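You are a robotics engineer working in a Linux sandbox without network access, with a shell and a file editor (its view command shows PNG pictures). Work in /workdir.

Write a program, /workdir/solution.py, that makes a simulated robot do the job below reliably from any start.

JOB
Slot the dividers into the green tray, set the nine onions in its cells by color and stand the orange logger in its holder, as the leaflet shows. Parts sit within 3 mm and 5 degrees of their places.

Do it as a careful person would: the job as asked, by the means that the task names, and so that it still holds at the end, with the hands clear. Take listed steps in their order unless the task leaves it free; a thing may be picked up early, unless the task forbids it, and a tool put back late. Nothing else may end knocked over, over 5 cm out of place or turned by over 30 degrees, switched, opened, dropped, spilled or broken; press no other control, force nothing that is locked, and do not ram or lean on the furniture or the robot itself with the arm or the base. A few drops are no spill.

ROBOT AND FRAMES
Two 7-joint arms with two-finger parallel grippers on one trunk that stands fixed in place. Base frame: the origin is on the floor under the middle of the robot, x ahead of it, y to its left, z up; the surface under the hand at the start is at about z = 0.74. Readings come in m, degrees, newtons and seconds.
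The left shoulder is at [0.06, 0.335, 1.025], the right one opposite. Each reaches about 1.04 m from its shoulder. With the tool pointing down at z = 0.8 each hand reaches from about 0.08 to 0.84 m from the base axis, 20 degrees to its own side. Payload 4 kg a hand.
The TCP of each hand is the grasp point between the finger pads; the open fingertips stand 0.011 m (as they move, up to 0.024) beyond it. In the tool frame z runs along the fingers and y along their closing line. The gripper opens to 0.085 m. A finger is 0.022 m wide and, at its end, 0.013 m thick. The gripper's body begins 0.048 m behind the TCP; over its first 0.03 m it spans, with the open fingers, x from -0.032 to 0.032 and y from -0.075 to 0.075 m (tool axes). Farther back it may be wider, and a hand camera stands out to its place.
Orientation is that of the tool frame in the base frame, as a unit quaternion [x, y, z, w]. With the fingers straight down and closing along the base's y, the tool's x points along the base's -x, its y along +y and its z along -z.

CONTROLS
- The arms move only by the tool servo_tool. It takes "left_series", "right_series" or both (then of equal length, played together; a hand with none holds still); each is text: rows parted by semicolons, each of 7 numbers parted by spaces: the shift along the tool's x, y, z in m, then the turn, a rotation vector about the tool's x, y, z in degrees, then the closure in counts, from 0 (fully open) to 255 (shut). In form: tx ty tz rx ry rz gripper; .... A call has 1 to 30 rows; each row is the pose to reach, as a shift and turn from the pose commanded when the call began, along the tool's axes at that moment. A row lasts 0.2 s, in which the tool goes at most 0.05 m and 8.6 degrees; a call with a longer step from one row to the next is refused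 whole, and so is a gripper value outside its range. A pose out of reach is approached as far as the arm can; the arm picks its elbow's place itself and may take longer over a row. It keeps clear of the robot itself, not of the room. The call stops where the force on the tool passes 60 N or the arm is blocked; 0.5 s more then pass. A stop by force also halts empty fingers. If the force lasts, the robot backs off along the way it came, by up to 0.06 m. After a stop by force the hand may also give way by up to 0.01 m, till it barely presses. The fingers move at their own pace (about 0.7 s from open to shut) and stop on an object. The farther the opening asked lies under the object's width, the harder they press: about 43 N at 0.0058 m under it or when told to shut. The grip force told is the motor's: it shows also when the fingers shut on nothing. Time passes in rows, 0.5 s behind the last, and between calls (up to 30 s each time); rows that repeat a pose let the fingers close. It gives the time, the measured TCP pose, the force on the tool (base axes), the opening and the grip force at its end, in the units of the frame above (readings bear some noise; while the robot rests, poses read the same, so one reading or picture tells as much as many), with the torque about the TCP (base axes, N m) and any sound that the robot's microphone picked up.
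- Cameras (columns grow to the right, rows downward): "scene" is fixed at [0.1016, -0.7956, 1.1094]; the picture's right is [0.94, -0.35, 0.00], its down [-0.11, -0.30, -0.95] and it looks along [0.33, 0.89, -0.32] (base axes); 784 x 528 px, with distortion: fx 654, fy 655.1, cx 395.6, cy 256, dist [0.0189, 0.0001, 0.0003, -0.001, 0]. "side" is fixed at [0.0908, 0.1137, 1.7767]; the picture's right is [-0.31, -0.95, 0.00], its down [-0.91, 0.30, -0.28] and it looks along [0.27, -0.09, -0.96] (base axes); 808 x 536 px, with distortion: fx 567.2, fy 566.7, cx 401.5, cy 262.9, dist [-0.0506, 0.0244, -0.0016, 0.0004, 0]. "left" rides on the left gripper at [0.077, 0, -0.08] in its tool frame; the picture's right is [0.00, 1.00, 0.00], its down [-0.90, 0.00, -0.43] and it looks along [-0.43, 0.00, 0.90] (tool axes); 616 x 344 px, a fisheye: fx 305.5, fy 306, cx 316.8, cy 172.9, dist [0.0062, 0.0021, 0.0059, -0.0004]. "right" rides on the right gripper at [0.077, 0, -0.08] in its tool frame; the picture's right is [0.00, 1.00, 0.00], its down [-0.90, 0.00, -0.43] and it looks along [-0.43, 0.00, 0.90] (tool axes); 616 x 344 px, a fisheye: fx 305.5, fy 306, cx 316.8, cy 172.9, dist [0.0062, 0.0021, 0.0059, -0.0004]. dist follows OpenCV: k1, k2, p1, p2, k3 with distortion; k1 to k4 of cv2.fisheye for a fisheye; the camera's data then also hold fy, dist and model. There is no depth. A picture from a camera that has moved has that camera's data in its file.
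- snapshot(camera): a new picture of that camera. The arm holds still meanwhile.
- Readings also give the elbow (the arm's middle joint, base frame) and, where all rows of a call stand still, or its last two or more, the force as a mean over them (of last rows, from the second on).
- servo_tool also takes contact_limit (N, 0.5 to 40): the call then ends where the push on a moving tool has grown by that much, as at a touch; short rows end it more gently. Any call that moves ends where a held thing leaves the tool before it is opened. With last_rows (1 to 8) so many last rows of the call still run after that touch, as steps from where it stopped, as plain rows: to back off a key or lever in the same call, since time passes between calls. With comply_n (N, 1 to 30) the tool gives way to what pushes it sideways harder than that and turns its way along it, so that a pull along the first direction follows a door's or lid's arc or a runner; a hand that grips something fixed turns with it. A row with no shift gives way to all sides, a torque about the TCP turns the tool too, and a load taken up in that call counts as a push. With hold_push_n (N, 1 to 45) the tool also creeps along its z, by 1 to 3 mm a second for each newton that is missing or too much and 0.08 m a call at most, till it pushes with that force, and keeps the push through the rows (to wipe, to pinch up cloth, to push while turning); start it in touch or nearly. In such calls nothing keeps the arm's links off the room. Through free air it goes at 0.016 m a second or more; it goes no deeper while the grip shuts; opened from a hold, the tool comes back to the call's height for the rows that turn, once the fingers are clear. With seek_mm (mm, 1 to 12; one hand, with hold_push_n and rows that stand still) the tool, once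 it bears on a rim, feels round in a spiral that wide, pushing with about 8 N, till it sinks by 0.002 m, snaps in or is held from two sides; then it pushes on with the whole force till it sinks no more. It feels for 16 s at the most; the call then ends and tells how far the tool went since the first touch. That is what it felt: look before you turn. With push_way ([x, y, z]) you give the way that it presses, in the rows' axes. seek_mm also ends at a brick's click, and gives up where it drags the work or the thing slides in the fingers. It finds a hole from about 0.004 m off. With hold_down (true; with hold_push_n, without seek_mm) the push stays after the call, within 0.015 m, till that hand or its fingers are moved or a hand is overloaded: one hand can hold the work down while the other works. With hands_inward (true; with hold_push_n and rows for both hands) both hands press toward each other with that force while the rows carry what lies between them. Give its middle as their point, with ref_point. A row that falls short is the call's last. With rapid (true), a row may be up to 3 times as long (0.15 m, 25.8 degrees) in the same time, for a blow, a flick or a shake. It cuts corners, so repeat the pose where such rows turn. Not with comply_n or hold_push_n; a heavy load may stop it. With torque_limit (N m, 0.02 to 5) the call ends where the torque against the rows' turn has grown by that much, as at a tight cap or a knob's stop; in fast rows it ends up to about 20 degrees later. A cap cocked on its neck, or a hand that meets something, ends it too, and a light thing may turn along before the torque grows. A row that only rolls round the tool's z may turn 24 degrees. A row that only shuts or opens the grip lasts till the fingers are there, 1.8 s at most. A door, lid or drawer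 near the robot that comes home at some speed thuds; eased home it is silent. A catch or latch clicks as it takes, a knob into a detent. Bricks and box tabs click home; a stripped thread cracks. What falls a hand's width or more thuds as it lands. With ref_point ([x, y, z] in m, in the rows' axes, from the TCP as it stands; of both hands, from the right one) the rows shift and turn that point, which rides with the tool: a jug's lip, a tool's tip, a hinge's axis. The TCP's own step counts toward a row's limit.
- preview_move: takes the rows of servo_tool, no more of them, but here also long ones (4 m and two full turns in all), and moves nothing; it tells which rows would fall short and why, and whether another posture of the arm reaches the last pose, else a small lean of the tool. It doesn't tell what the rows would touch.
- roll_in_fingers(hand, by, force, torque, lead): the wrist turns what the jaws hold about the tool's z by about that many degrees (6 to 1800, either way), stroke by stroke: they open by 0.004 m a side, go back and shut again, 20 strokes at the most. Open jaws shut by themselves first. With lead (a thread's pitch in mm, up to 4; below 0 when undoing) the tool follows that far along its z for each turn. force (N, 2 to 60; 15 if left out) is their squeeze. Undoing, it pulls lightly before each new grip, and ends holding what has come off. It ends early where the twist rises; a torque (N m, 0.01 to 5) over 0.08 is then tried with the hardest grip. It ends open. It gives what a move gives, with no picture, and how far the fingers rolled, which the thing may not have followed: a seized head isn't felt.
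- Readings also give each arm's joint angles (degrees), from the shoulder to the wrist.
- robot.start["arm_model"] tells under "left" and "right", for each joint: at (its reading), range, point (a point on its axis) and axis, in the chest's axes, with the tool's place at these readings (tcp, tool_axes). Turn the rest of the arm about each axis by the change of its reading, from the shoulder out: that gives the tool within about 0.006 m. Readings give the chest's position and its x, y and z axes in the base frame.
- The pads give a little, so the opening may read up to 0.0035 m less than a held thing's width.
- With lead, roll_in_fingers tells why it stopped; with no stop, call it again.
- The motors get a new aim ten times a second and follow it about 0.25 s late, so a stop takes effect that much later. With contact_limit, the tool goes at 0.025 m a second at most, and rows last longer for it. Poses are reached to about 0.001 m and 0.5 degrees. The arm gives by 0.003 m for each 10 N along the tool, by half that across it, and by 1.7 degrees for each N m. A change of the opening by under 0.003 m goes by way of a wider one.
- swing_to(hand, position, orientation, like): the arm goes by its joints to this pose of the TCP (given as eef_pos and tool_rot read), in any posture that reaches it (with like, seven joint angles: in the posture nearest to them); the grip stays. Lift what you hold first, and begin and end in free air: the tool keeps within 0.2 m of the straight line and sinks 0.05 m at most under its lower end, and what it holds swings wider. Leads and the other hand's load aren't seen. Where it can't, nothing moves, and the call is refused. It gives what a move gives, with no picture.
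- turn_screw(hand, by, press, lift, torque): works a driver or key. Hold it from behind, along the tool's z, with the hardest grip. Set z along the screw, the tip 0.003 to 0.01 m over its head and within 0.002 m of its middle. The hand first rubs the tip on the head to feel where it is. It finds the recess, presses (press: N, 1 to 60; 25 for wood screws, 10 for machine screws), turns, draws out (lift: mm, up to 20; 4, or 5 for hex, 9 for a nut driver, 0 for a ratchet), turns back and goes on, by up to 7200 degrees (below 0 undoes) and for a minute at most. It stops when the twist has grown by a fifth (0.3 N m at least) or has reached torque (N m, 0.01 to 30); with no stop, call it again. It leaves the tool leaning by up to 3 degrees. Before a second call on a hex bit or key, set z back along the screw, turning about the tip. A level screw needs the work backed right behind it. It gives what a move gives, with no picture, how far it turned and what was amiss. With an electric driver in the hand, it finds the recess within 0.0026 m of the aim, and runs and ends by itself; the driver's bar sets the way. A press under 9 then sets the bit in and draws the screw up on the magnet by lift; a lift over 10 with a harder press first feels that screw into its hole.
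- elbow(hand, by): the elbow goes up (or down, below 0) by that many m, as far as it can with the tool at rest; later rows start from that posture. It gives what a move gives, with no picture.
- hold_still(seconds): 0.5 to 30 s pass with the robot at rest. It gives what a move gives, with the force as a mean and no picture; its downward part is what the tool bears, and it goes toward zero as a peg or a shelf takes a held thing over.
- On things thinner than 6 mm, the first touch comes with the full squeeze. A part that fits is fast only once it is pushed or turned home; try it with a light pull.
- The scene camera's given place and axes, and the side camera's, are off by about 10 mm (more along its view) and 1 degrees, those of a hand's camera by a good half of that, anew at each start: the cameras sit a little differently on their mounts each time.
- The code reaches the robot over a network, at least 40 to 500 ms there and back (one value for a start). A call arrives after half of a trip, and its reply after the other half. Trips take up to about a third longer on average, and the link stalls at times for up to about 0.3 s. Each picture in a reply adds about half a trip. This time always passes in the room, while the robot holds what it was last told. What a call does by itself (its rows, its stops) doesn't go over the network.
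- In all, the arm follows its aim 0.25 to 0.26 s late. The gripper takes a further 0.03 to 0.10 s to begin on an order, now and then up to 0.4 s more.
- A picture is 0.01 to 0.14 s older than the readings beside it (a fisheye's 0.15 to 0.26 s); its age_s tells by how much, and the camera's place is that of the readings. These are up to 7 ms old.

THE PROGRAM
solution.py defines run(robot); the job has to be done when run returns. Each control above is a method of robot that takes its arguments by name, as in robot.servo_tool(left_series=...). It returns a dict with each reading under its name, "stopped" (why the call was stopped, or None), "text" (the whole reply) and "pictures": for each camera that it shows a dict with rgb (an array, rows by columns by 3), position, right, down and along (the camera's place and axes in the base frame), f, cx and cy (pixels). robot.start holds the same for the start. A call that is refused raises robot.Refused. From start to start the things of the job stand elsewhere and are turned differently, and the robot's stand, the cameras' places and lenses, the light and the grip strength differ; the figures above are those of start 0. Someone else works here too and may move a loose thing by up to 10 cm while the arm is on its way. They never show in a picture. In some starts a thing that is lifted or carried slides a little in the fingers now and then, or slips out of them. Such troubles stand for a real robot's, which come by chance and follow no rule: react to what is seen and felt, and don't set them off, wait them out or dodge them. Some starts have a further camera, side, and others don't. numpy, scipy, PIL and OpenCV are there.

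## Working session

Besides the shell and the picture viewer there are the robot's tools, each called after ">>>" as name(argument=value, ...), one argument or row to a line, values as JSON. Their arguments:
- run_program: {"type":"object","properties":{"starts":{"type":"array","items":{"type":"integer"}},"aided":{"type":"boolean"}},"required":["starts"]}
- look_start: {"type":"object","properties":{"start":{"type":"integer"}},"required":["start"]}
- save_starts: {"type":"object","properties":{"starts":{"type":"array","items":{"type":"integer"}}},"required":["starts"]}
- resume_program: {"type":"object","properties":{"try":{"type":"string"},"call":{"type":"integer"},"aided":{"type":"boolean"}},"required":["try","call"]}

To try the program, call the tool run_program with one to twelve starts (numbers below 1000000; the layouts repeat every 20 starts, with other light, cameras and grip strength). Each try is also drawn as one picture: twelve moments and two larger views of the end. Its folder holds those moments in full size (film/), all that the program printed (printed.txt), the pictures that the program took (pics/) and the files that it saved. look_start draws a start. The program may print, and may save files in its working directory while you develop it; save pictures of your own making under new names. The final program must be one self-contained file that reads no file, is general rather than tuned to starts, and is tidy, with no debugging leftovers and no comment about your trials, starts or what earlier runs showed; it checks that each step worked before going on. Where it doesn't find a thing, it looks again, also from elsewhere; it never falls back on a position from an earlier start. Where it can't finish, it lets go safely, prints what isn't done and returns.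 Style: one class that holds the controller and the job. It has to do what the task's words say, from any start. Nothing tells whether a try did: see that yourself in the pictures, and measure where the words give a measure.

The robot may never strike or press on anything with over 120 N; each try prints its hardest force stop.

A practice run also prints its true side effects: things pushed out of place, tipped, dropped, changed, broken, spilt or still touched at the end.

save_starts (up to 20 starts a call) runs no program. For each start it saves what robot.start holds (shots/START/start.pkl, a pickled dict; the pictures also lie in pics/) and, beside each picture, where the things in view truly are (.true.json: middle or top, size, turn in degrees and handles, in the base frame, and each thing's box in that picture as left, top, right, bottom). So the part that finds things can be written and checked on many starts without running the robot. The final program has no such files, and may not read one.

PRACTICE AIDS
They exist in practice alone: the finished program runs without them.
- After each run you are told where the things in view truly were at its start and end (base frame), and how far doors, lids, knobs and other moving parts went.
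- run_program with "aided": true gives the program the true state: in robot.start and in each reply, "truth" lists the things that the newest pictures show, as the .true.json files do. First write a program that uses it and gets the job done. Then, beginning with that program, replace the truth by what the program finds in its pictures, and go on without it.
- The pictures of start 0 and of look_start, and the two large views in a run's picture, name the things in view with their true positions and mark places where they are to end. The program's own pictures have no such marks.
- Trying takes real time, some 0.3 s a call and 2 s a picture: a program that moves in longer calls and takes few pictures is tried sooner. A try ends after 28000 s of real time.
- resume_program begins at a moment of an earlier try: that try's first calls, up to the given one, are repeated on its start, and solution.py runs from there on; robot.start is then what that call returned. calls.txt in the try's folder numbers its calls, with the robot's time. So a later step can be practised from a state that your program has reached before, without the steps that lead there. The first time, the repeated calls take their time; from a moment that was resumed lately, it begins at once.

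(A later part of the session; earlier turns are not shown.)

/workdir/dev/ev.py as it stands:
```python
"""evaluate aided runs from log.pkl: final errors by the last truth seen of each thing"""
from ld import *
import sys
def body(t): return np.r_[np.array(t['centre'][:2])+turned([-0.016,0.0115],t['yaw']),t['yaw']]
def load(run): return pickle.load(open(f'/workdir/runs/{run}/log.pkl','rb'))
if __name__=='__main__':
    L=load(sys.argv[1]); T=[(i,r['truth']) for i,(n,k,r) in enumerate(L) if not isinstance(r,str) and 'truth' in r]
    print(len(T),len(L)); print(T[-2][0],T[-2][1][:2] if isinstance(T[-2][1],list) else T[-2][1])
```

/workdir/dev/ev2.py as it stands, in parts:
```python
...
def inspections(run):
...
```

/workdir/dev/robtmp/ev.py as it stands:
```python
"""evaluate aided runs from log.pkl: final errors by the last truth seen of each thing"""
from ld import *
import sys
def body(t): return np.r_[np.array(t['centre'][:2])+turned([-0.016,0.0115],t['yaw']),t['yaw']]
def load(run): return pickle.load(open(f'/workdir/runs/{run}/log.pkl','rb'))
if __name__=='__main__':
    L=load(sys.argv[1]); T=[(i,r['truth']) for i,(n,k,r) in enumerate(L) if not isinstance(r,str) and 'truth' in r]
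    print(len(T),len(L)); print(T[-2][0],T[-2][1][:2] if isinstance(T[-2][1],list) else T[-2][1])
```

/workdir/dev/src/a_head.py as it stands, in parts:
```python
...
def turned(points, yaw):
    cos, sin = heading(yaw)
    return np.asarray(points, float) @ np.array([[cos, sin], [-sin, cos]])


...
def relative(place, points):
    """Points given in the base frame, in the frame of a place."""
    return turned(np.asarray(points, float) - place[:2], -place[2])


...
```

View /workdir/runs/053_start1773/film.png

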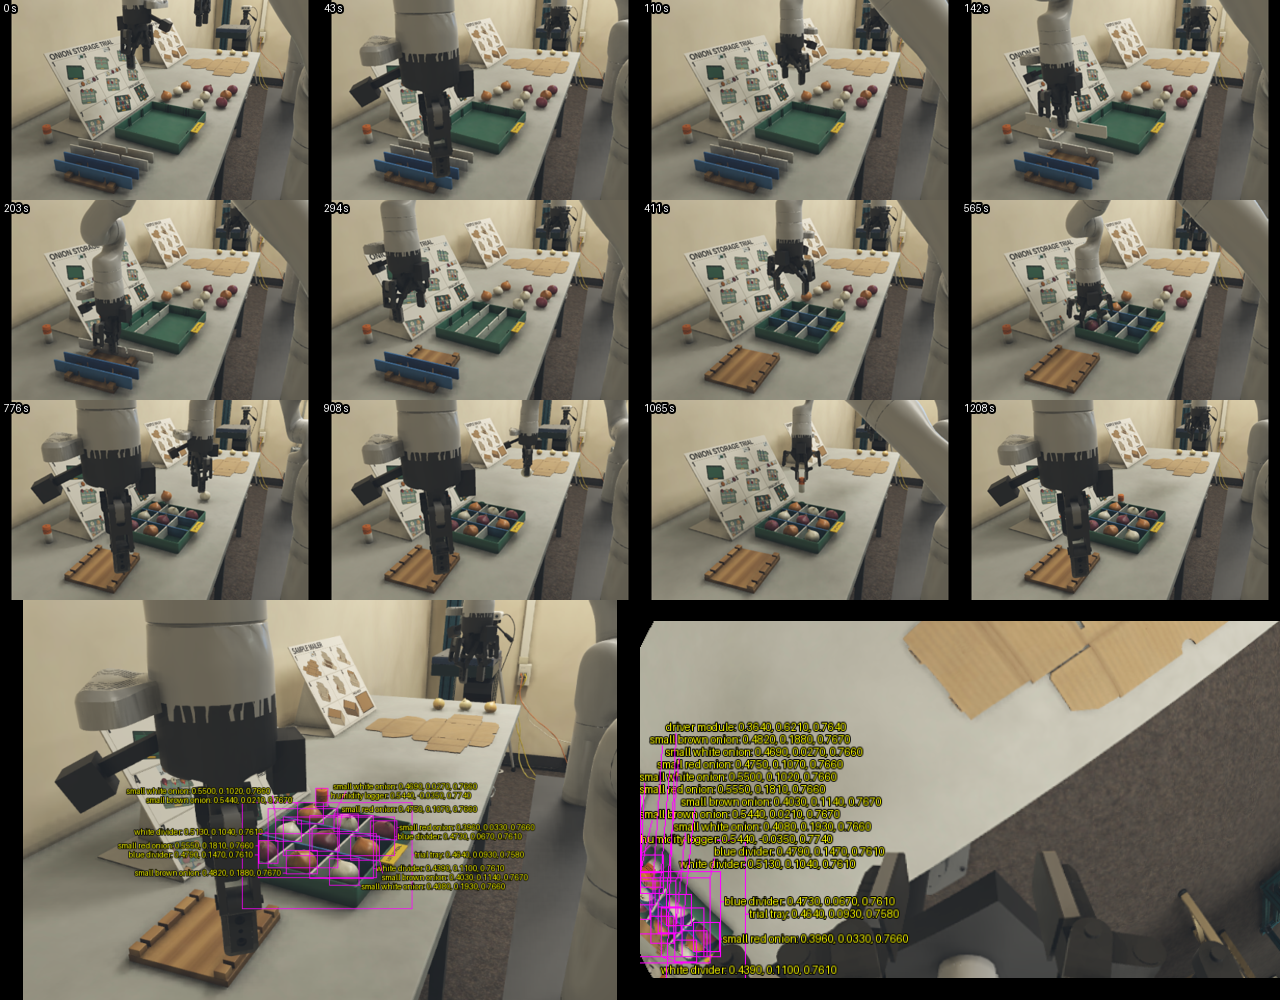

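```bash
cd /workdir/runs; for d in */; do if [ -f $d/log.pkl ] && grep -q "inspect_seat" $d/trace.txt 2>/dev/null; then echo -n "${d%/}:$(grep -c '> inspect_seat' $d/trace.txt) "; fi; done; echo; cat ../dev/ev2.py | head -50; f=$(grep -l inspect_seat */trace.txt | tail -1); grep -A12 "> inspect_seat" $f | sed -n 14,40p | cut -c1-260; grep -n "def find_onions" -B42 -A32 ../dev/src/b_vision.py
```

```text
014_start10:30 014_start15:32 015_start0:18 015_start2:21 015_start7:32 015_start9:22 016_start13:32 016_start14:26 016_start17:33 016_start18:28 017_start101:25 017_start103:28 017_start106:24 017_start111:24 017_start112:24 019_start104:24 019_start105:28 019_start107:25 019_start108:24 019_start116:26 019_start119:24 019_start123:28 019_start137:24 020_start123:34 020_start140:30 020_start142:30 020_start144:32 020_start147:32 020_start149:30 020_start150:30 020_start155:30 021_start200:32 021_start201:30 021_start202:32 021_start206:30 021_start208:30 021_start209:30 021_start211:32 021_start212:30 021_start213:30 021_start214:30 021_start218:30 021_start219:30 034_start664:30 034_start715:39 038_start1105:1 044_start120:32 044_start121:30 044_start122:34 044_start136:30 045_start123:30 045_start126:30 
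from ev import *
def inspections(run):
    L=load(run); lines=open(f'/workdir/runs/{run}/trace.txt').read().splitlines(); out=[]
    for i,l in enumerate(lines):
        m=re.match(r'\s*> inspect_seat\((\w+)( onion)?, (.*)\)',l)
        if not m: continue
        j=i
        while not lines[j].strip().startswith(('< inspect_seat','! inspect_seat')): j+=1
        blk=lines[i:j+1]; snaps=[int(re.match(r'\s*#(\d+)',b)[1]) for b in blk if 'snap' in b]
        ft=[b for b in blk if 'fit_tray' in b and 'None]' in b]
        if not ft: continue
        tray=nums(ft[-1].split('->')[1])[:3]; seat=placed(tray,nums(m[3]))
        th=[(n,np.array([float(x),float(y)]),float(r)) for b in blk if '= find_' in b for n,x,y,r in re.findall(r'<(\w+) (\S+) (\S+) z\S+ r([\d.]+)',b)]
        th=[t for t in th if distance(t[1],seat)<.025]
        T=L[snaps[-1]][2].get('truth',[]); t=[t for t in T if ('onion' in t['name'] or 'logger' in t['name']) and distance(t['centre'],seat)<.025]
        out.append(SimpleNamespace(name=m[1],snaps=snaps,tray=tray,seat=seat,meas=th[-1] if th else None,true=t[0] if t else None,res=lines[j].strip()))
    return out
if __name__=='__main__':
  for run in sys.argv[1:]:
    for k in inspections(run):
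        if k.true is None and k.meas is None: continue
        print(k.name.ljust(6),k.snaps,'meas',k.meas and np.round((k.meas[1]-k.seat)*1e3,1),k.meas and k.meas[2],'true',k.true and (np.round((k.true['centre'][:2]-k.seat)*1e3,1),k.true['yaw'],k.true['tilt']),k.res[15:])
--
  > inspect_seat(brown onion, [0.08, 0.074], 0.002)
    > find_tray(left, 229.0, [0.08, 0.074], 0.03)
      #184 l t372 [0.455, 0.1187, 0.8802] F [-0.2, -0.4, -0.1] M [0.01, -0.02, -0.03] gap 0.0518 J [ 22  30  -9 100   6  50   4] 
      #185 l t373 [0.4183, 0.1475, 0.9106] F [0.2, -0.4, -0.2] M [0.02, -0.02, 0.0] gap 0.0518 J [ 19  22 -10 106   5  52   6] 
      #186 snap left
      = fit_tray([view], [  0.3768   0.1942 273.3345]) -> [[  0.377    0.1942 273.3925], None]
    = find_upright_loggers(view, level) -> [<logger 0.5527 0.2775 z0.740 r0.0120>]
    = find_onions(view, level) -> [<red 0.2618 -0.0120 z0.740 r0.0239>, <brown 0.4561 0.1191 z0.745 r0.0241>]
  < inspect_seat True
> fill_seat(white onion, [0.0, 0.074], 0.002)
  > inspect_seat(white onion, [0.0, 0.074], 0.002)
    > find_tray(left, 229.0, [0.0, 0.074], 0.03)
      #187 l t376 [0.4144, 0.2277, 0.9102] F [0.3, -0.3, 0.3] M [-0.02, -0.01, 0.01] gap 0.0518 J [  9  19  -9 112   4  49  18] 
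      #188 snap left
      = fit_tray([view], [  0.377    0.1942 273.3925]) -> [[  0.3769   0.1945 273.4478], None]
    = find_upright_loggers(view, level) -> [<logger 0.5525 0.2775 z0.740 r0.0120>]
    = find_onions(view, level) -> [<red 0.2579 -0.0122 z0.740 r0.0231>, <brown 0.4554 0.1191 z0.745 r0.0243>]
  < inspect_seat False
  > bring(white onion, [0.0, 0.074])
    > choose(white onion, [0.0, 0.074])
    < choose <white 0.3925 -0.1276 z0.740 r0.0216>
    > take(<white 0.3925 -0.1276 z0.740 r0.0216>, <white 0.4508 0.1990 z0.745 r0.0238>)
      #189 l t379 [0.4144, 0.2274, 0.9101] F [-0.13, 0.1, 0.16] M [-0.02, 0.02, -0.02] gap 0.0852 J [  9  19  -9 112   4  49  18] 
--
  > inspect_seat(white onion, [0.0, 0.074], 0.002)
    > find_tray(left, 229.0, [0.0, 0.074], 0.03)
405-    """For each centre, how well an onion's silhouette there lies on the picture's edges (0 to 1)."""
406-    smooth = cv2.GaussianBlur(view.rgb, (0, 0), blur)
407-    dx, dy = (cv2.Sobel(smooth, -1, *order) * blur / 8 for order in ((1, 0), (0, 1)))
408-    tensor = np.dstack([(dx * dx - dy * dy).sum(-1), 2 * (dx * dy).sum(-1)])
409-    tensor /= (dx * dx + dy * dy).sum(-1)[..., None] + 0.018 ** 2
410-    pixels, normals = ball_rim(view, centres, ONION_RADIUS, 24)
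411-    doubled = np.stack([normals[..., 0] ** 2 - normals[..., 1] ** 2, 2 * normals[..., 0] * normals[..., 1]], -1)
412-    usable = sample(view.usable, pixels)
413-    return ((sample(tensor, pixels) * doubled).sum(-1) * usable).sum(-1) / np.maximum(usable.sum(-1), 21)
414-
415-
416-def fit_onion(view, guess, level):
417-    """The onion that lies on this level near the guess, or None."""
418-    height = level + ONION_WAIST
419-
420-    def rim(values):
421-        return ball_rim(view, np.r_[values[:2], height], values[2], 48)
422-
423-    values = np.r_[guess, ONION_RADIUS]
424-    scale = view.focal[0] / np.linalg.norm(np.r_[guess, height] - view.eye)
425-    for window in (0.005, 0.003, 0.002):
426-        pixels, normals = rim(values)
427-        offsets, size = strongest_step(view.rgb, pixels, normals, max(2, round(window * scale)), signed=False)
428-        found = pixels + offsets[:, None] * normals
429-        good = (sample(view.usable, found) > 0.99) & (size > 0.015)
430-        if good.sum() < 26:
431-            return None
432-        fit = least_squares(lambda v: np.r_[((rim(v)[0] - found) * normals).sum(1)[good] / scale,
433-                                            2 * (v[2] - ONION_RADIUS)],
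434-                            values, loss='cauchy', f_scale=0.0005, x_scale=0.001)
435-        values = fit.x
436-    if (abs(fit.fun) < 0.0012).sum() < 26 or abs(values[2] - ONION_RADIUS) > 0.003:
437-        return None
438-    centre = np.r_[values[:2], height]
439-    skin = np.concatenate([ball_rim(view, centre, part * values[2], 24)[0] for part in (0.4, 0.6, 0.8)])
440-    skin = skin[sample(view.usable, skin) > 0.99]
441-    for colour in ('red', 'brown', 'white'):
442-        if sample(coloured(view, colour), skin).mean() > 0.7:
443-            return thing_at(colour + ' onion', values[:2], level, values[2])
444-    return None
445-
446-
447:def find_onions(view, level):
448-    """The onions within the view's steep part; level tells how high the ground is at a spot."""
449-    height = TABLE + ONION_WAIST
450-    span = 1.25 * (view.eye[2] - height)
451-    axis = np.arange(-span, span, 0.003)
452-    spots = grid(axis, axis) + view.eye[:2]
453-    levels = level(spots)
454-    centres = raised(spots, levels + ONION_WAIST)
455-    wanted = sees(view, centres) & (distance(centres, view.eye) < np.where(levels > TABLE, 0.6, 1) * span)
456-    score = np.zeros(wanted.shape, np.float32)
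457-    score[wanted] = roundness(view, centres[wanted], 1.3)
458-    peaks = (score == cv2.dilate(score, np.ones((15, 15)))) & (score > 0.42)
459-    return list(filter(None, (fit_onion(view, *peak) for peak in zip(spots[peaks], levels[peaks]))))
460-
461-
462-def fit_cap(view, centre):
463-    """The spot of an upright logger's cap, fitted to the orange round this centre, or None."""
464-    normals = heading(np.arange(32) * 360 / 32).T
465-    orange = view.rgb[..., 0] - view.rgb[..., 2]
466-    scale = view.focal[0] / np.linalg.norm(centre - view.eye)
467-
468-    def rim(values):
469-        ring = values[:2] + values[2] * normals
470-        rings = [raised(ring, centre[2] + end * (CAP_HEIGHT / 2 - 0.001)) for end in (-1, 1)]
471-        pixels = project(view, np.concatenate(rings))
472-        return pixels[(pixels @ normals.T).argmax(0)]
473-
474-    values = np.r_[centre[:2], LOGGER_RADIUS]
475-    for window in (0.006, 0.003, 0.002):
476-        pixels = rim(values)
477-        offsets, size = strongest_step(orange, pixels, normals, max(2, round(window * scale)))
478-        found = pixels + offsets[:, None] * normals
479-        good = (sample(view.usable, found) > 0.99) & (size > 0.05)
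```

```bash
cd /workdir/dev; cat > t82.py <<'E'
from ev2 import *
rows=[]
for d in sorted(glob.glob('/workdir/runs/02[01]*')+glob.glob('/workdir/runs/04[45]*')+glob.glob('/workdir/runs/034*')+glob.glob('/workdir/runs/019*')):
    run=os.path.basename(d)
    try: K=inspections(run); L=load(run)
    except Exception as e: print(run,repr(e)[:60]); continue
    n=0
    for k in K:
        if k.name=='logger' or k.meas is None: continue
        T=L[k.snaps[-1]][2].get('truth',[]); D=[t for t in T if 'divider' in t['name'] and abs(t['centre'][2]-0.761)<0.0015]
        true=np.full(2,np.nan)
        if k.true and len(D)==4:
            mid=np.mean([t['centre'][:2] for t in D],0); true=np.array(k.true['centre'][:2])-(k.seat-k.tray[:2]+mid); n+=1
        rows.append((run,*(1e3*(k.meas[1]-k.seat)),*(1e3*true),k.true['tilt'] if k.true else np.nan))
A=np.array([r[1:] for r in rows]); m=np.hypot(*A[:,:2].T); ok=~np.isnan(A[:,2]); t=np.hypot(*A[ok,2:4].T); e=A[ok,:2]-A[ok,2:4]
print(len(A),ok.sum(),'measured pct',np.percentile(m,[50,75,85,90,95,99]).round(2),'share over',{x:round((m>x).mean(),3) for x in (1.5,1.6,1.7,1.8,2.0,2.2,2.6)})
print('error sd/axis',e.std(0).round(2),'mean',e.mean(0).round(2),'radial pct',np.percentile(np.hypot(*e.T),[50,90,99,100]).round(2))
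for lo,hi in ((0,1),(1,1.4),(1.4,1.7),(1.7,2),(2,2.6),(2.6,9)):
    s=(m[ok]>=lo)&(m[ok]<hi)
    if s.any(): print(lo,hi,s.sum(),'true: median %.1f'%np.median(t[s]),'top',np.sort(t[s])[-5:].round(1))
print('tilt',np.nanpercentile(A[:,4],[50,90,99,100]))
E
OMP_NUM_THREADS=1 python3 t82.py
```

```text
021_start200 ValueError('matmul: Input operand 1 has a mismatch in its co
021_start201 ValueError('matmul: Input operand 1 has a mismatch in its co
021_start202 ValueError('matmul: Input operand 1 has a mismatch in its co
021_start206 ValueError('matmul: Input operand 1 has a mismatch in its co
021_start208 ValueError('matmul: Input operand 1 has a mismatch in its co
021_start209 ValueError('matmul: Input operand 1 has a mismatch in its co
021_start211 ValueError('matmul: Input operand 1 has a mismatch in its co
021_start212 ValueError('matmul: Input operand 1 has a mismatch in its co
021_start213 ValueError('matmul: Input operand 1 has a mismatch in its co
021_start214 ValueError('matmul: Input operand 1 has a mismatch in its co
021_start218 ValueError('matmul: Input operand 1 has a mismatch in its co
021_start219 ValueError('matmul: Input operand 1 has a mismatch in its co
034_start664 ValueError('matmul: Input operand 1 has a mismatch in its co
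034_start715 ValueError('matmul: Input operand 1 has a mismatch in its co
044_start120 ValueError('matmul: Input operand 1 has a mismatch in its co
044_start121 ValueError('matmul: Input operand 1 has a mismatch in its co
044_start122 ValueError('matmul: Input operand 1 has a mismatch in its co
044_start136 ValueError('matmul: Input operand 1 has a mismatch in its co
045_start123 ValueError('matmul: Input operand 1 has a mismatch in its co
045_start126 ValueError('matmul: Input operand 1 has a mismatch in its co
226 226 measured pct [0.8  1.34 1.62 1.8  2.14 2.96] share over {1.5: np.float64(0.195), 1.6: np.float64(0.168), 1.7: np.float64(0.124), 1.8: np.float64(0.102), 2.0: np.float64(0.071), 2.2: np.float64(0.049), 2.6: np.float64(0.027)}
error sd/axis [0.63 0.56] mean [0.04 0.01] radial pct [0.72 1.3  1.63 1.82]
0 1 136 true: median 0.9 top [1.7 1.7 1.7 1.7 1.8]
1 1.4 40 true: median 1.3 top [1.8 2.  2.  2.2 2.2]
1.4 1.7 22 true: median 1.4 top [1.8 1.9 2.  2.1 2.2]
1.7 2 12 true: median 1.4 top [1.5 1.5 1.7 1.7 2.5]
2 2.6 10 true: median 2.4 top [2.6 2.9 3.  3.2 3.2]
2.6 9 6 true: median 2.6 top [1.6 2.6 2.7 3.4 3.4]
tilt [0. 0. 0. 0.]
```

```bash
cd /workdir/dev; sed -i 's/seat=placed(tray,nums(m\[3\]))/seat=placed(tray,nums(m[3])[:2])/' ev2.py; OMP_NUM_THREADS=1 python3 t82.py; cat > t83.py <<'E'
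from ev2 import *
# the same seat measured just after setting and at the later look
D=[];last=[]
for d in sorted(glob.glob('/workdir/runs/02[01]*')+glob.glob('/workdir/runs/04[45]*')):
    K=[k for k in inspections(os.path.basename(d)) if k.name!='logger' and k.meas is not None]; seen={}
    for k in K:
        key=tuple(np.round(relative(k.tray,k.seat),3)); off=1e3*turned(k.meas[1]-k.seat,-k.tray[2])
        if key in seen and seen[key][1]: D.append((np.hypot(*seen[key][0]),np.hypot(*off),np.hypot(*(off-seen[key][0]))))
        seen[key]=(off,'True' in k.res)
D=np.array(D); print(len(D),'change pct',np.percentile(D[:,2],[50,90,99,100]).round(2),'later over',{x:int((D[:,1]>x).sum()) for x in (1.7,2.0,2.1,2.2,2.4,2.6)}); print(D[D[:,1]>2].round(2))
s=D[:,0]<1.7; print('if first<1.7, later over',{x:int((D[s,1]>x).sum()) for x in (1.7,2.0,2.1,2.2,2.4,2.6)},s.sum())
E
OMP_NUM_THREADS=1 python3 t83.py
```

```text
604 378 measured pct [0.92 1.36 1.62 1.78 2.12 3.01] share over {1.5: np.float64(0.199), 1.6: np.float64(0.171), 1.7: np.float64(0.119), 1.8: np.float64(0.094), 2.0: np.float64(0.061), 2.2: np.float64(0.043), 2.6: np.float64(0.028)}
error sd/axis [0.61 0.54] mean [0.07 0.01] radial pct [0.71 1.25 1.7  1.82]
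0 1 204 true: median 0.9 top [1.8 1.8 1.8 2.1 2.1]
1 1.4 79 true: median 1.3 top [2.  2.  2.2 2.2 2.2]
1.4 1.7 46 true: median 1.4 top [2.1 2.2 2.2 2.4 3.1]
1.7 2 21 true: median 1.5 top [1.7 1.8 2.  2.4 2.5]
2 2.6 15 true: median 2.2 top [2.6 2.9 3.  3.2 3.2]
2.6 9 13 true: median 2.7 top [2.8 2.8 3.4 3.4 3.6]
tilt [0. 0. 0. 0.]
234 change pct [0.2  0.5  0.94 1.59] later over {1.7: 16, 2.0: 2, 2.1: 1, 2.2: 1, 2.4: 0, 2.6: 0}
[[2.1  2.2  0.13]
 [2.16 2.01 0.15]]
if first<1.7, later over {1.7: 7, 2.0: 0, 2.1: 0, 2.2: 0, 2.4: 0, 2.6: 0} 219
```

>>> run_program(
  starts=[1940,1961,1983,2004,2026,2047,2068,2089],
)

```text
start 1940: the program ran to its end; ended at 1458 s after 661 calls; force stops 0; side effects: none; picture: runs/054_start1940/film.png
truly, at the start (base frame, m): trial tray middle [0.398, 0.107, 0.758], turned 88.0 degrees; white divider middle [0.374, 0.356, 0.766], turned -16.0 degrees; blue divider middle [0.393, 0.426, 0.766], turned -16.0 degrees; white divider middle [0.364, 0.322, 0.766], turned -16.0 degrees; blue divider middle [0.383, 0.391, 0.766], turned -16.0 degrees; humidity logger middle [0.528, 0.33, 0.769], turned 43.0 degrees; small white onion middle [0.386, -0.232, 0.761], turned -94.0 degrees; small brown onion middle [0.49, -0.328, 0.762], turned -83.0 degrees; small red onion middle [0.292, -0.09, 0.761], turned -109.0 degrees; small brown onion middle [0.496, -0.097, 0.762], turned -11.0 degrees; small red onion middle [0.267, -0.35, 0.761], turned -101.0 degrees; small white onion middle [0.502, -0.182, 0.761], turned 119.0 degrees; small red onion middle [0.392, -0.312, 0.761], turned -81.0 degrees; small white onion middle [0.386, -0.109, 0.761], turned 173.0 degrees; small brown onion middle [0.278, -0.202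, 0.762], turned 48.0 degrees; leaflet middle [0.752, 0.022, 0.873], turned -93.0 degrees
truly, at the end (base frame, m): trial tray middle [0.401, 0.104, 0.758], turned 88.0 degrees; white divider middle [0.426, 0.087, 0.761], turned -92.0 degrees; blue divider middle [0.391, 0.128, 0.761], turned -1.0 degrees; white divider middle [0.353, 0.089, 0.761], turned -92.0 degrees; blue divider middle [0.388, 0.048, 0.761], turned -2.0 degrees; humidity logger middle [0.314, 0.228, 0.774], turned -7.0 degrees; small white onion middle [0.315, 0.09, 0.766], turned -77.0 degrees; small brown onion middle [0.464, 0.087, 0.767], turned -42.0 degrees; small red onion middle [0.389, 0.089, 0.766], turned 6.0 degrees; small brown onion middle [0.319, 0.171, 0.767], turned -14.0 degrees; small red onion middle [0.314, 0.009, 0.766], turned -64.0 degrees; small white onion middle [0.461, 0.006, 0.766], turned -140.0 degrees; small red onion middle [0.466, 0.166, 0.766], turned -41.0 degrees; small white onion middle [0.393, 0.168, 0.766], turned 180.0 degrees; small brown onion middle [0.387, 0.008, 0.767], turned 75.0 degrees; air nozzle middle [0.369, 0.621, 0.763], turned 180.0 degrees
truly, parts that move: brown mailer left inner wall turns from 90 (shut) to 0 (open) degrees: 0 at the start, 0 to 0 on the way, 0 at the end
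A step failed: the white divider would not go into its slot.
A step failed: the red onion is off its place.
A step failed: the brown onion is off its place.
A step failed: the white onion is off its place.

start 1961: the program ran to its end; ended at 1050 s after 542 calls; force stops 0; side effects: none; picture: runs/054_start1961/film.png
truly, at the start (base frame, m): trial tray middle [0.382, 0.074, 0.758], turned -90.0 degrees; white divider middle [0.399, 0.358, 0.766], turned 18.0 degrees; blue divider middle [0.377, 0.427, 0.766], turned 18.0 degrees; white divider middle [0.41, 0.324, 0.766], turned 18.0 degrees; blue divider middle [0.388, 0.393, 0.766], turned 18.0 degrees; humidity logger middle [0.611, 0.401, 0.769], turned 59.0 degrees; small white onion middle [0.38, -0.195, 0.761], turned -104.0 degrees; small brown onion middle [0.471, -0.275, 0.762], turned -88.0 degrees; small red onion middle [0.282, -0.113, 0.761], turned 124.0 degrees; small brown onion middle [0.474, -0.149, 0.762], turned 23.0 degrees; small red onion middle [0.272, -0.325, 0.761], turned 52.0 degrees; small white onion middle [0.587, -0.209, 0.761], turned 112.0 degrees; small red onion middle [0.378, -0.322, 0.761], turned -12.0 degrees; small white onion middle [0.367, -0.113, 0.761], turned 136.0 degrees; small brown onion middle [0.288, -0.202, 0.762], turned 63.0 degrees; leaflet middle [0.693, 0.08, 0.873], turned -87.0 degrees
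truly, at the end (base frame, m): trial tray middle [0.385, 0.068, 0.758], turned -90.0 degrees; white divider middle [0.434, 0.084, 0.761], turned -90.0 degrees; blue divider middle [0.396, 0.044, 0.761], turned 0.0 degrees; white divider middle [0.36, 0.084, 0.761], turned -90.0 degrees; blue divider middle [0.397, 0.123, 0.761], turned 0.0 degrees; humidity logger middle [0.474, -0.054, 0.774], turned -34.0 degrees; small white onion middle [0.47, 0.084, 0.766], turned -84.0 degrees; small brown onion middle [0.471, 0.002, 0.767], turned -57.0 degrees; small red onion middle [0.321, 0.004, 0.766], turned 143.0 degrees; small brown onion middle [0.322, 0.084, 0.767], turned 32.0 degrees; small red onion middle [0.395, 0.085, 0.766], turned 73.0 degrees; small white onion middle [0.396, 0.003, 0.766], turned 64.0 degrees; small red onion middle [0.47, 0.164, 0.766], turned 27.0 degrees; small white onion middle [0.322, 0.165, 0.766], turned 154.0 degrees; small brown onion middle [0.397, 0.164, 0.767], turned 10.0 degrees; air nozzle middle [0.369, 0.621, 0.763], turned 180.0 degrees
truly, parts that move: brown mailer left inner wall turns from 90 (shut) to 0 (open) degrees: 0 at the start, 0 to 0 on the way, 0 at the end
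A step failed: the brown onion is off its place.
A step failed: the brown onion is off its place.
A step failed: the fingers met something above the brown onion.
A step failed: the fingers met something above the brown onion.

start 1983: the program ran to its end; ended at 860 s after 438 calls; force stops 0; side effects: none; picture: runs/054_start1983/film.png
truly, at the start (base frame, m): trial tray middle [0.354, 0.13, 0.758], turned -94.0 degrees; white divider middle [0.354, 0.398, 0.766], turned -29.0 degrees; blue divider middle [0.389, 0.461, 0.766], turned -29.0 degrees; white divider middle [0.337, 0.366, 0.766], turned -29.0 degrees; blue divider middle [0.371, 0.43, 0.766], turned -29.0 degrees; humidity logger middle [0.525, 0.221, 0.769], turned -90.0 degrees; small white onion middle [0.392, -0.182, 0.761], turned -94.0 degrees; small brown onion middle [0.565, -0.21, 0.762], turned -76.0 degrees; small red onion middle [0.302, -0.093, 0.761], turned 116.0 degrees; small brown onion middle [0.533, 0.013, 0.762], turned 8.0 degrees; small red onion middle [0.276, -0.205, 0.761], turned 133.0 degrees; small white onion middle [0.525, -0.091, 0.761], turned 124.0 degrees; small red onion middle [0.516, -0.293, 0.761], turned -119.0 degrees; small white onion middle [0.437, -0.087, 0.761], turned 139.0 degrees; small brown onion middle [0.373, -0.253, 0.762], turned 69.0 degrees; leaflet middle [0.718, 0.141, 0.873], turned -83.0 degrees
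truly, at the end (base frame, m): trial tray middle [0.355, 0.127, 0.758], turned -94.0 degrees; white divider middle [0.403, 0.139, 0.761], turned -94.0 degrees; blue divider middle [0.364, 0.102, 0.761], turned -4.0 degrees; white divider middle [0.33, 0.144, 0.761], turned -94.0 degrees; blue divider middle [0.369, 0.182, 0.761], turned -4.0 degrees; humidity logger middle [0.436, -0.001, 0.774], turned -140.0 degrees; small white onion middle [0.362, 0.063, 0.766], turned -79.0 degrees; small brown onion middle [0.293, 0.147, 0.767], turned -49.0 degrees; small red onion middle [0.445, 0.217, 0.766], turned 131.0 degrees; small brown onion middle [0.435, 0.056, 0.767], turned -7.0 degrees; small red onion middle [0.288, 0.066, 0.766], turned 158.0 degrees; small white onion middle [0.44, 0.135, 0.766], turned 120.0 degrees; small red onion middle [0.366, 0.141, 0.766], turned -91.0 degrees; small white onion middle [0.298, 0.226, 0.766], turned 146.0 degrees; small brown onion middle [0.371, 0.222, 0.767], turned 96.0 degrees; brown mailer left inner wall middle [0.363, -0.556, 0.741], turned to 0.0 degrees (shut 90.0, open 0.0)
truly, parts that move: brown mailer left inner wall turns from 90 (shut) to 0 (open) degrees: 0 at the start, 0 to 0 on the way, 0 at the end

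start 2004: the program ran to its end; ended at 826 s after 435 calls; force stops 0; side effects: none; picture: runs/054_start2004/film.png
truly, at the start (base frame, m): trial tray middle [0.37, 0.119, 0.758], turned 174.0 degrees; white divider middle [0.379, 0.361, 0.766], turned 24.0 degrees; blue divider middle [0.349, 0.427, 0.766], turned 24.0 degrees; white divider middle [0.394, 0.328, 0.766], turned 24.0 degrees; blue divider middle [0.364, 0.394, 0.766], turned 24.0 degrees; humidity logger middle [0.583, 0.346, 0.769], turned 30.0 degrees; small white onion middle [0.4, -0.188, 0.761], turned 104.0 degrees; small brown onion middle [0.454, -0.269, 0.762], turned -102.0 degrees; small red onion middle [0.293, -0.074, 0.761], turned 121.0 degrees; small brown onion middle [0.478, -0.108, 0.762], turned 31.0 degrees; small red onion middle [0.26, -0.246, 0.761], turned 85.0 degrees; small white onion middle [0.548, -0.206, 0.761], turned -70.0 degrees; small red onion middle [0.326, -0.232, 0.761], turned 179.0 degrees; small white onion middle [0.385, -0.092, 0.761], turned 143.0 degrees; small brown onion middle [0.253, -0.157, 0.762], turned 54.0 degrees; leaflet middle [0.729, 0.044, 0.873], turned -92.0 degrees
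truly, at the end (base frame, m): trial tray middle [0.374, 0.115, 0.758], turned 174.0 degrees; white divider middle [0.393, 0.14, 0.761], turned -6.0 degrees; blue divider middle [0.349, 0.107, 0.761], turned -96.0 degrees; white divider middle [0.385, 0.066, 0.761], turned -6.0 degrees; blue divider middle [0.429, 0.099, 0.761], turned -96.0 degrees; humidity logger middle [0.243, 0.039, 0.774], turned -1.0 degrees; small white onion middle [0.381, 0.03, 0.766], turned 109.0 degrees; small brown onion middle [0.396, 0.176, 0.767], turned -70.0 degrees; small red onion middle [0.459, 0.02, 0.766], turned 125.0 degrees; small brown onion middle [0.468, 0.095, 0.767], turned 25.0 degrees; small red onion middle [0.388, 0.102, 0.766], turned 60.0 degrees; small white onion middle [0.476, 0.168, 0.766], turned 3.0 degrees; small red onion middle [0.316, 0.184, 0.766], turned -175.0 degrees; small white onion middle [0.309, 0.112, 0.766], turned 138.0 degrees; small brown onion middle [0.3, 0.038, 0.767], turned 68.0 degrees; brown mailer left inner wall middle [0.363, -0.556, 0.741], turned to 0.0 degrees (shut 90.0, open 0.0)
truly, parts that move: brown mailer left inner wall turns from 90 (shut) to 0 (open) degrees: 0 at the start, 0 to 0 on the way, 0 at the end

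start 2026: the program ran to its end; ended at 1043 s after 483 calls; force stops 0; side effects: none; picture: runs/054_start2026/film.png
truly, at the start (base frame, m): trial tray middle [0.365, 0.18, 0.758], turned -87.0 degrees; white divider middle [0.42, 0.439, 0.766], turned 8.0 degrees; blue divider middle [0.411, 0.51, 0.766], turned 8.0 degrees; white divider middle [0.425, 0.403, 0.766], turned 8.0 degrees; blue divider middle [0.415, 0.475, 0.766], turned 8.0 degrees; humidity logger middle [0.553, 0.277, 0.769], turned -110.0 degrees; small white onion middle [0.393, -0.129, 0.761], turned -15.0 degrees; small brown onion middle [0.498, -0.188, 0.762], turned -122.0 degrees; small red onion middle [0.259, -0.013, 0.761], turned 148.0 degrees; small brown onion middle [0.575, 0.077, 0.762], turned 51.0 degrees; small red onion middle [0.264, -0.276, 0.761], turned -19.0 degrees; small white onion middle [0.528, -0.015, 0.761], turned -178.0 degrees; small red onion middle [0.431, -0.27, 0.761], turned 27.0 degrees; small white onion middle [0.426, -0.039, 0.761], turned 149.0 degrees; small brown onion middle [0.298, -0.101, 0.762], turned 24.0 degrees; leaflet middle [0.769, 0.238, 0.873], turned -87.0 degrees
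truly, at the end (base frame, m): trial tray middle [0.368, 0.177, 0.758], turned -87.0 degrees; white divider middle [0.415, 0.195, 0.761], turned -87.0 degrees; blue divider middle [0.381, 0.154, 0.761], turned 3.0 degrees; white divider middle [0.341, 0.191, 0.761], turned -87.0 degrees; blue divider middle [0.376, 0.233, 0.761], turned 3.0 degrees; humidity logger middle [0.464, 0.06, 0.774], turned -150.0 degrees; small white onion middle [0.451, 0.196, 0.766], turned -2.0 degrees; small brown onion middle [0.306, 0.19, 0.767], turned -110.0 degrees; small red onion middle [0.447, 0.276, 0.766], turned 171.0 degrees; small brown onion middle [0.373, 0.274, 0.767], turned 55.0 degrees; small red onion middle [0.309, 0.11, 0.766], turned 13.0 degrees; small white onion middle [0.384, 0.115, 0.766], turned -175.0 degrees; small red onion middle [0.377, 0.194, 0.766], turned 61.0 degrees; small white onion middle [0.301, 0.269, 0.766], turned 54.0 degrees; small brown onion middle [0.457, 0.118, 0.767], turned 46.0 degrees; brown mailer left outer wall middle [0.363, -0.575, 0.741], turned to -0.0 degrees (shut 90.0, open 0.0)
truly, parts that move: brown mailer left outer wall turns from 90 (shut) to 0 (open) degrees: -0 at the start, -0 to -0 on the way, -0 at the end; brown mailer left inner wall turns from 90 (shut) to 0 (open) degrees: 0 at the start, 0 to 0 on the way, 0 at the end
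A step failed: the white onion is off its place.

start 2047: the program ran to its end; ended at 1123 s after 586 calls; force stops 0; side effects: none; picture: runs/054_start2047/film.png
truly, at the start (base frame, m): trial tray middle [0.538, 0.111, 0.758], turned -87.0 degrees; white divider middle [0.495, 0.366, 0.766], turned 5.0 degrees; blue divider middle [0.489, 0.438, 0.766], turned 5.0 degrees; white divider middle [0.499, 0.331, 0.766], turned 5.0 degrees; blue divider middle [0.492, 0.402, 0.766], turned 5.0 degrees; humidity logger middle [0.777, 0.331, 0.769], turned -133.0 degrees; small white onion middle [0.436, -0.218, 0.761], turned -118.0 degrees; small brown onion middle [0.574, -0.301, 0.762], turned -96.0 degrees; small red onion middle [0.38, -0.103, 0.761], turned -151.0 degrees; small brown onion middle [0.545, -0.09, 0.762], turned -8.0 degrees; small red onion middle [0.455, -0.402, 0.761], turned 169.0 degrees; small white onion middle [0.666, -0.153, 0.761], turned 176.0 degrees; small red onion middle [0.386, -0.313, 0.761], turned -26.0 degrees; small white onion middle [0.469, -0.108, 0.761], turned 65.0 degrees; small brown onion middle [0.357, -0.198, 0.762], turned 90.0 degrees; wooden comb stand middle [0.494, 0.384, 0.75], turned -85.0 degrees
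truly, at the end (base frame, m): trial tray middle [0.542, 0.108, 0.758], turned -87.0 degrees; white divider middle [0.59, 0.126, 0.761], turned -87.0 degrees; blue divider middle [0.554, 0.084, 0.761], turned 3.0 degrees; white divider middle [0.516, 0.122, 0.761], turned -87.0 degrees; blue divider middle [0.55, 0.165, 0.761], turned 3.0 degrees; humidity logger middle [0.638, -0.009, 0.774], turned -173.0 degrees; small white onion middle [0.473, 0.201, 0.766], turned -94.0 degrees; small brown onion middle [0.478, 0.12, 0.767], turned -53.0 degrees; small red onion middle [0.623, 0.208, 0.766], turned -139.0 degrees; small brown onion middle [0.631, 0.048, 0.767], turned -6.0 degrees; small red onion middle [0.551, 0.124, 0.766], turned -134.0 degrees; small white onion middle [0.557, 0.044, 0.766], turned -179.0 degrees; small red onion middle [0.482, 0.041, 0.766], turned 18.0 degrees; small white onion middle [0.626, 0.128, 0.766], turned 79.0 degrees; small brown onion middle [0.547, 0.206, 0.767], turned 111.0 degrees; driver module middle [0.414, 0.621, 0.764], turned -90.0 degrees
truly, parts that move: brown mailer left inner wall turns from 90 (shut) to 0 (open) degrees: 0 at the start, 0 to 0 on the way, 0 at the end
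A step failed: the blue divider slipped out of the fingers.
A step failed: the blue divider slipped out of the fingers.
A step failed: the blue divider slipped out of the fingers.
A step failed: the red onion is off its place.

start 2068: the program ran to its end; ended at 1309 s after 687 calls; force stops 0; side effects: none; picture: runs/054_start2068/film.png
truly, at the start (base frame, m): trial tray middle [0.431, 0.117, 0.758], turned -90.0 degrees; white divider middle [0.352, 0.352, 0.766], turned -20.0 degrees; blue divider middle [0.377, 0.419, 0.766], turned -20.0 degrees; white divider middle [0.339, 0.318, 0.766], turned -20.0 degrees; blue divider middle [0.364, 0.385, 0.766], turned -20.0 degrees; humidity logger middle [0.507, 0.289, 0.769], turned 58.0 degrees; small white onion middle [0.352, -0.248, 0.761], turned -101.0 degrees; small brown onion middle [0.549, -0.205, 0.762], turned -102.0 degrees; small red onion middle [0.278, -0.111, 0.761], turned 161.0 degrees; small brown onion middle [0.5, -0.111, 0.762], turned 24.0 degrees; small red onion middle [0.316, -0.406, 0.761], turned 80.0 degrees; small white onion middle [0.465, -0.236, 0.761], turned 117.0 degrees; small red onion middle [0.547, -0.366, 0.761], turned 140.0 degrees; small white onion middle [0.368, -0.105, 0.761], turned 121.0 degrees; small brown onion middle [0.275, -0.209, 0.762], turned 64.0 degrees; wooden comb stand middle [0.358, 0.369, 0.75], turned -110.0 degrees
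truly, at the end (base frame, m): trial tray middle [0.433, 0.114, 0.758], turned -90.0 degrees; white divider middle [0.482, 0.13, 0.761], turned -90.0 degrees; blue divider middle [0.444, 0.09, 0.761], turned 0.0 degrees; white divider middle [0.407, 0.13, 0.761], turned -90.0 degrees; blue divider middle [0.445, 0.169, 0.761], turned 0.0 degrees; humidity logger middle [0.523, -0.009, 0.774], turned 78.0 degrees; small white onion middle [0.37, 0.211, 0.766], turned -80.0 degrees; small brown onion middle [0.372, 0.13, 0.767], turned -22.0 degrees; small red onion middle [0.519, 0.208, 0.766], turned 179.0 degrees; small brown onion middle [0.519, 0.049, 0.767], turned 35.0 degrees; small red onion middle [0.445, 0.13, 0.766], turned 42.0 degrees; small white onion middle [0.518, 0.128, 0.766], turned 163.0 degrees; small red onion middle [0.368, 0.05, 0.766], turned -162.0 degrees; small white onion middle [0.444, 0.05, 0.766], turned 121.0 degrees; small brown onion middle [0.446, 0.21, 0.767], turned 9.0 degrees; driver module middle [0.314, 0.621, 0.764], turned -90.0 degrees
truly, parts that move: brown mailer left inner wall turns from 90 (shut) to 0 (open) degrees: 0 at the start, 0 to 0 on the way, 0 at the end
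A step failed: the brown onion is off its place.
A step failed: the fingers met something above the brown onion.
A step failed: the white onion is off its place.
A step failed: the red onion is off its place.
A step failed: the red onion is off its place.
A step failed: the brown onion is off its place.
A step failed: the fingers met something above the brown onion.
A step failed: the fingers met something above the brown onion.

start 2089: the program ran to its end; ended at 855 s after 435 calls; force stops 0; side effects: none; picture: runs/054_start2089/film.png
truly, at the start (base frame, m): trial tray middle [0.404, 0.114, 0.758], turned -171.0 degrees; white divider middle [0.422, 0.345, 0.766], turned 17.0 degrees; blue divider middle [0.401, 0.414, 0.766], turned 17.0 degrees; white divider middle [0.432, 0.31, 0.766], turned 17.0 degrees; blue divider middle [0.411, 0.379, 0.766], turned 17.0 degrees; humidity logger middle [0.589, 0.304, 0.769], turned 146.0 degrees; small white onion middle [0.391, -0.229, 0.761], turned -97.0 degrees; small brown onion middle [0.472, -0.234, 0.762], turned -108.0 degrees; small red onion middle [0.266, -0.108, 0.761], turned 147.0 degrees; small brown onion middle [0.474, -0.146, 0.762], turned 27.0 degrees; small red onion middle [0.326, -0.381, 0.761], turned -120.0 degrees; small white onion middle [0.639, -0.229, 0.761], turned 73.0 degrees; small red onion middle [0.406, -0.397, 0.761], turned 63.0 degrees; small white onion middle [0.361, -0.129, 0.761], turned 155.0 degrees; small brown onion middle [0.305, -0.214, 0.762], turned 66.0 degrees; wooden comb stand middle [0.417, 0.362, 0.75], turned -73.0 degrees
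truly, at the end (base frame, m): trial tray middle [0.406, 0.112, 0.758], turned -171.0 degrees; white divider middle [0.429, 0.067, 0.761], turned 9.0 degrees; blue divider middle [0.383, 0.098, 0.761], turned -81.0 degrees; white divider middle [0.418, 0.14, 0.761], turned 9.0 degrees; blue divider middle [0.463, 0.11, 0.761], turned -81.0 degrees; humidity logger middle [0.299, 0.005, 0.774], turned 156.0 degrees; small white onion middle [0.435, 0.031, 0.766], turned -78.0 degrees; small brown onion middle [0.503, 0.117, 0.767], turned -60.0 degrees; small red onion middle [0.513, 0.041, 0.766], turned 176.0 degrees; small brown onion middle [0.412, 0.178, 0.767], turned 65.0 degrees; small red onion middle [0.334, 0.164, 0.766], turned -53.0 degrees; small white onion middle [0.343, 0.091, 0.766], turned 121.0 degrees; small red onion middle [0.424, 0.104, 0.766], turned 132.0 degrees; small white onion middle [0.492, 0.189, 0.766], turned -178.0 degrees; small brown onion middle [0.354, 0.019, 0.767], turned 96.0 degrees; air nozzle middle [0.369, 0.621, 0.763], turned 180.0 degrees
truly, parts that move: brown mailer left inner wall turns from 90 (shut) to 0 (open) degrees: 0 at the start, 0 to 0 on the way, 0 at the end
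```

```bash
cd /workdir/dev; cat chk.py; ls; ls ../runs | tail -25; cmp ../solution.py job_v9.py && echo same
```

```text
"""end errors from typed true end positions (mm): tray x y yaw | dividers w b w b | logger | onions w b r b r w r w b"""
from job import *
import sys
names=['white','blue','white','blue','logger']+[c+' onion' for c in 'white brown red brown red white red white brown'.split()]
for line in open(sys.argv[1]):
    v=np.array(line.split(),float); n=int(v[0]); t=v[1:4]*[1e-3,1e-3,1]; P=v[4:].reshape(-1,2)/1e3; assert len(P)==14,n
    tray=np.r_[t[:2]+turned([-0.016,0.0115],t[2]),t[2]]
    G=[(c,np.array(s[:2])) for c,s in SLOTS]+[(c,np.array(s)) for c,s in SEATS]
    idx=[min((k for k,g in enumerate(G) if g[0]==nm),key=lambda k:distance(placed(tray,G[k][1]),p)) for nm,p in zip(names,P)]
    assert len(set(idx))==14,n
    L=np.array([G[k][1] for k in idx])
    # the tray's frame from its given middle and turn, the four dividers and the logger
    fit=least_squares(lambda q:np.r_[(placed(q,L[:5])-P[:5]).ravel(),placed(q,[0.016,-0.0115])-t[:2],(q[2]-t[2])*0.001],tray,x_scale=[1e-3,1e-3,1]).x
    e=1e3*distance(placed(fit,L),P); print(n,'div',e[:4].round(1),'logger',e[4].round(1),'onions',e[5:].round(1),'max',e.max().round(1))
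base.py
chk.py
col.py
e1.py
e10.py
e11.py
e12.py
e13.py
e14.py
e15.py
e16.py
e17.py
e18.py
e19.py
e2.py
e20.py
e21.py
e22.py
e23.py
e24.py
e25.py
e26.py
e27.py
e28.py
e29.py
e3.py
e4.py
e5.py
e6.py
e7.py
e8.py
e9.py
ed.py
end21.txt
end22.txt
end53.txt
ev.py
ev2.py
ex.pkl
ex2.pkl
fin.py
fit1.py
fit2.py
fit3.py
geo.py
job.py
job_v3.py
job_v4.py
job_v4c.py
job_v5.py
job_v6.py
job_v7.py
job_v8.py
job_v9.py
ld.py
lf.py
m1.py
m2.py
m3.py
m4.py
md.pkl
md2.pkl
md3.pkl
mk.sh
mont.py
o1.txt
o2.txt
off.py
onions.pkl
rob.py
robtmp
sc.pkl
sc2.pkl
src
src_v1
src_v2
src_v3
src_v4
src_v4b
src_v4c
src_v5
src_v6
src_v7
src_v8
src_v9
t1.py
t10.py
t11.py
t12.py
t13.py
t14.py
t15.py
t16.py
t17.py
t18.py
t19.py
t2.py
t20.py
t21.py
t22.py
t23.py
t24.py
t25.py
t26.py
t27.py
t28.py
t29.py
t3.py
t30.py
t31.py
t32.py
t33.py
t34.py
t35.py
t36.py
t37.py
t38.py
t39.py
t4.py
t40.py
t41.py
t42.py
t43.py
t44.py
t45.py
t46.py
t47.py
t48.py
t49.py
t5.py
t50.py
t51.py
t52.py
t53.py
t54.py
t55.py
t56.py
t57.py
t58.py
t59.py
t6.py
t60.py
t61.py
t62.py
t63.py
t64.py
t65.py
t66.py
t67.py
t68.py
t69.py
t7.py
t70.py
t71.py
t72.py
t73.py
t74.py
t75.py
t76.py
t77.py
t78.py
t79.py
t8.py
t80.py
t81.py
t82.py
t83.py
t9.py
t_nt.py
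tl.py
tr.py
ul.py
unused.py
x1.py
x10.py
x11.py
x12.py
x13.py
x2.py
x3.py
x4.py
x5.py
x6.py
x7.py
x8.py
x9.py
x_eef_R.pkl
x_eef_chroma.pkl
x_given_R.pkl
x_given_chroma.pkl
x_mix_R.pkl
x_mix_chroma.pkl
051_start718
051_start720
052_start716
052_start717
052_start720
053_start1710
053_start1731
053_start1752
053_start1773
053_start1794
053_start1815
053_start1836
053_start1857
053_start1878
053_start1899
053_start1905
053_start1922
054_start1940
054_start1961
054_start1983
054_start2004
054_start2026
054_start2047
054_start2068
054_start2089
same
```

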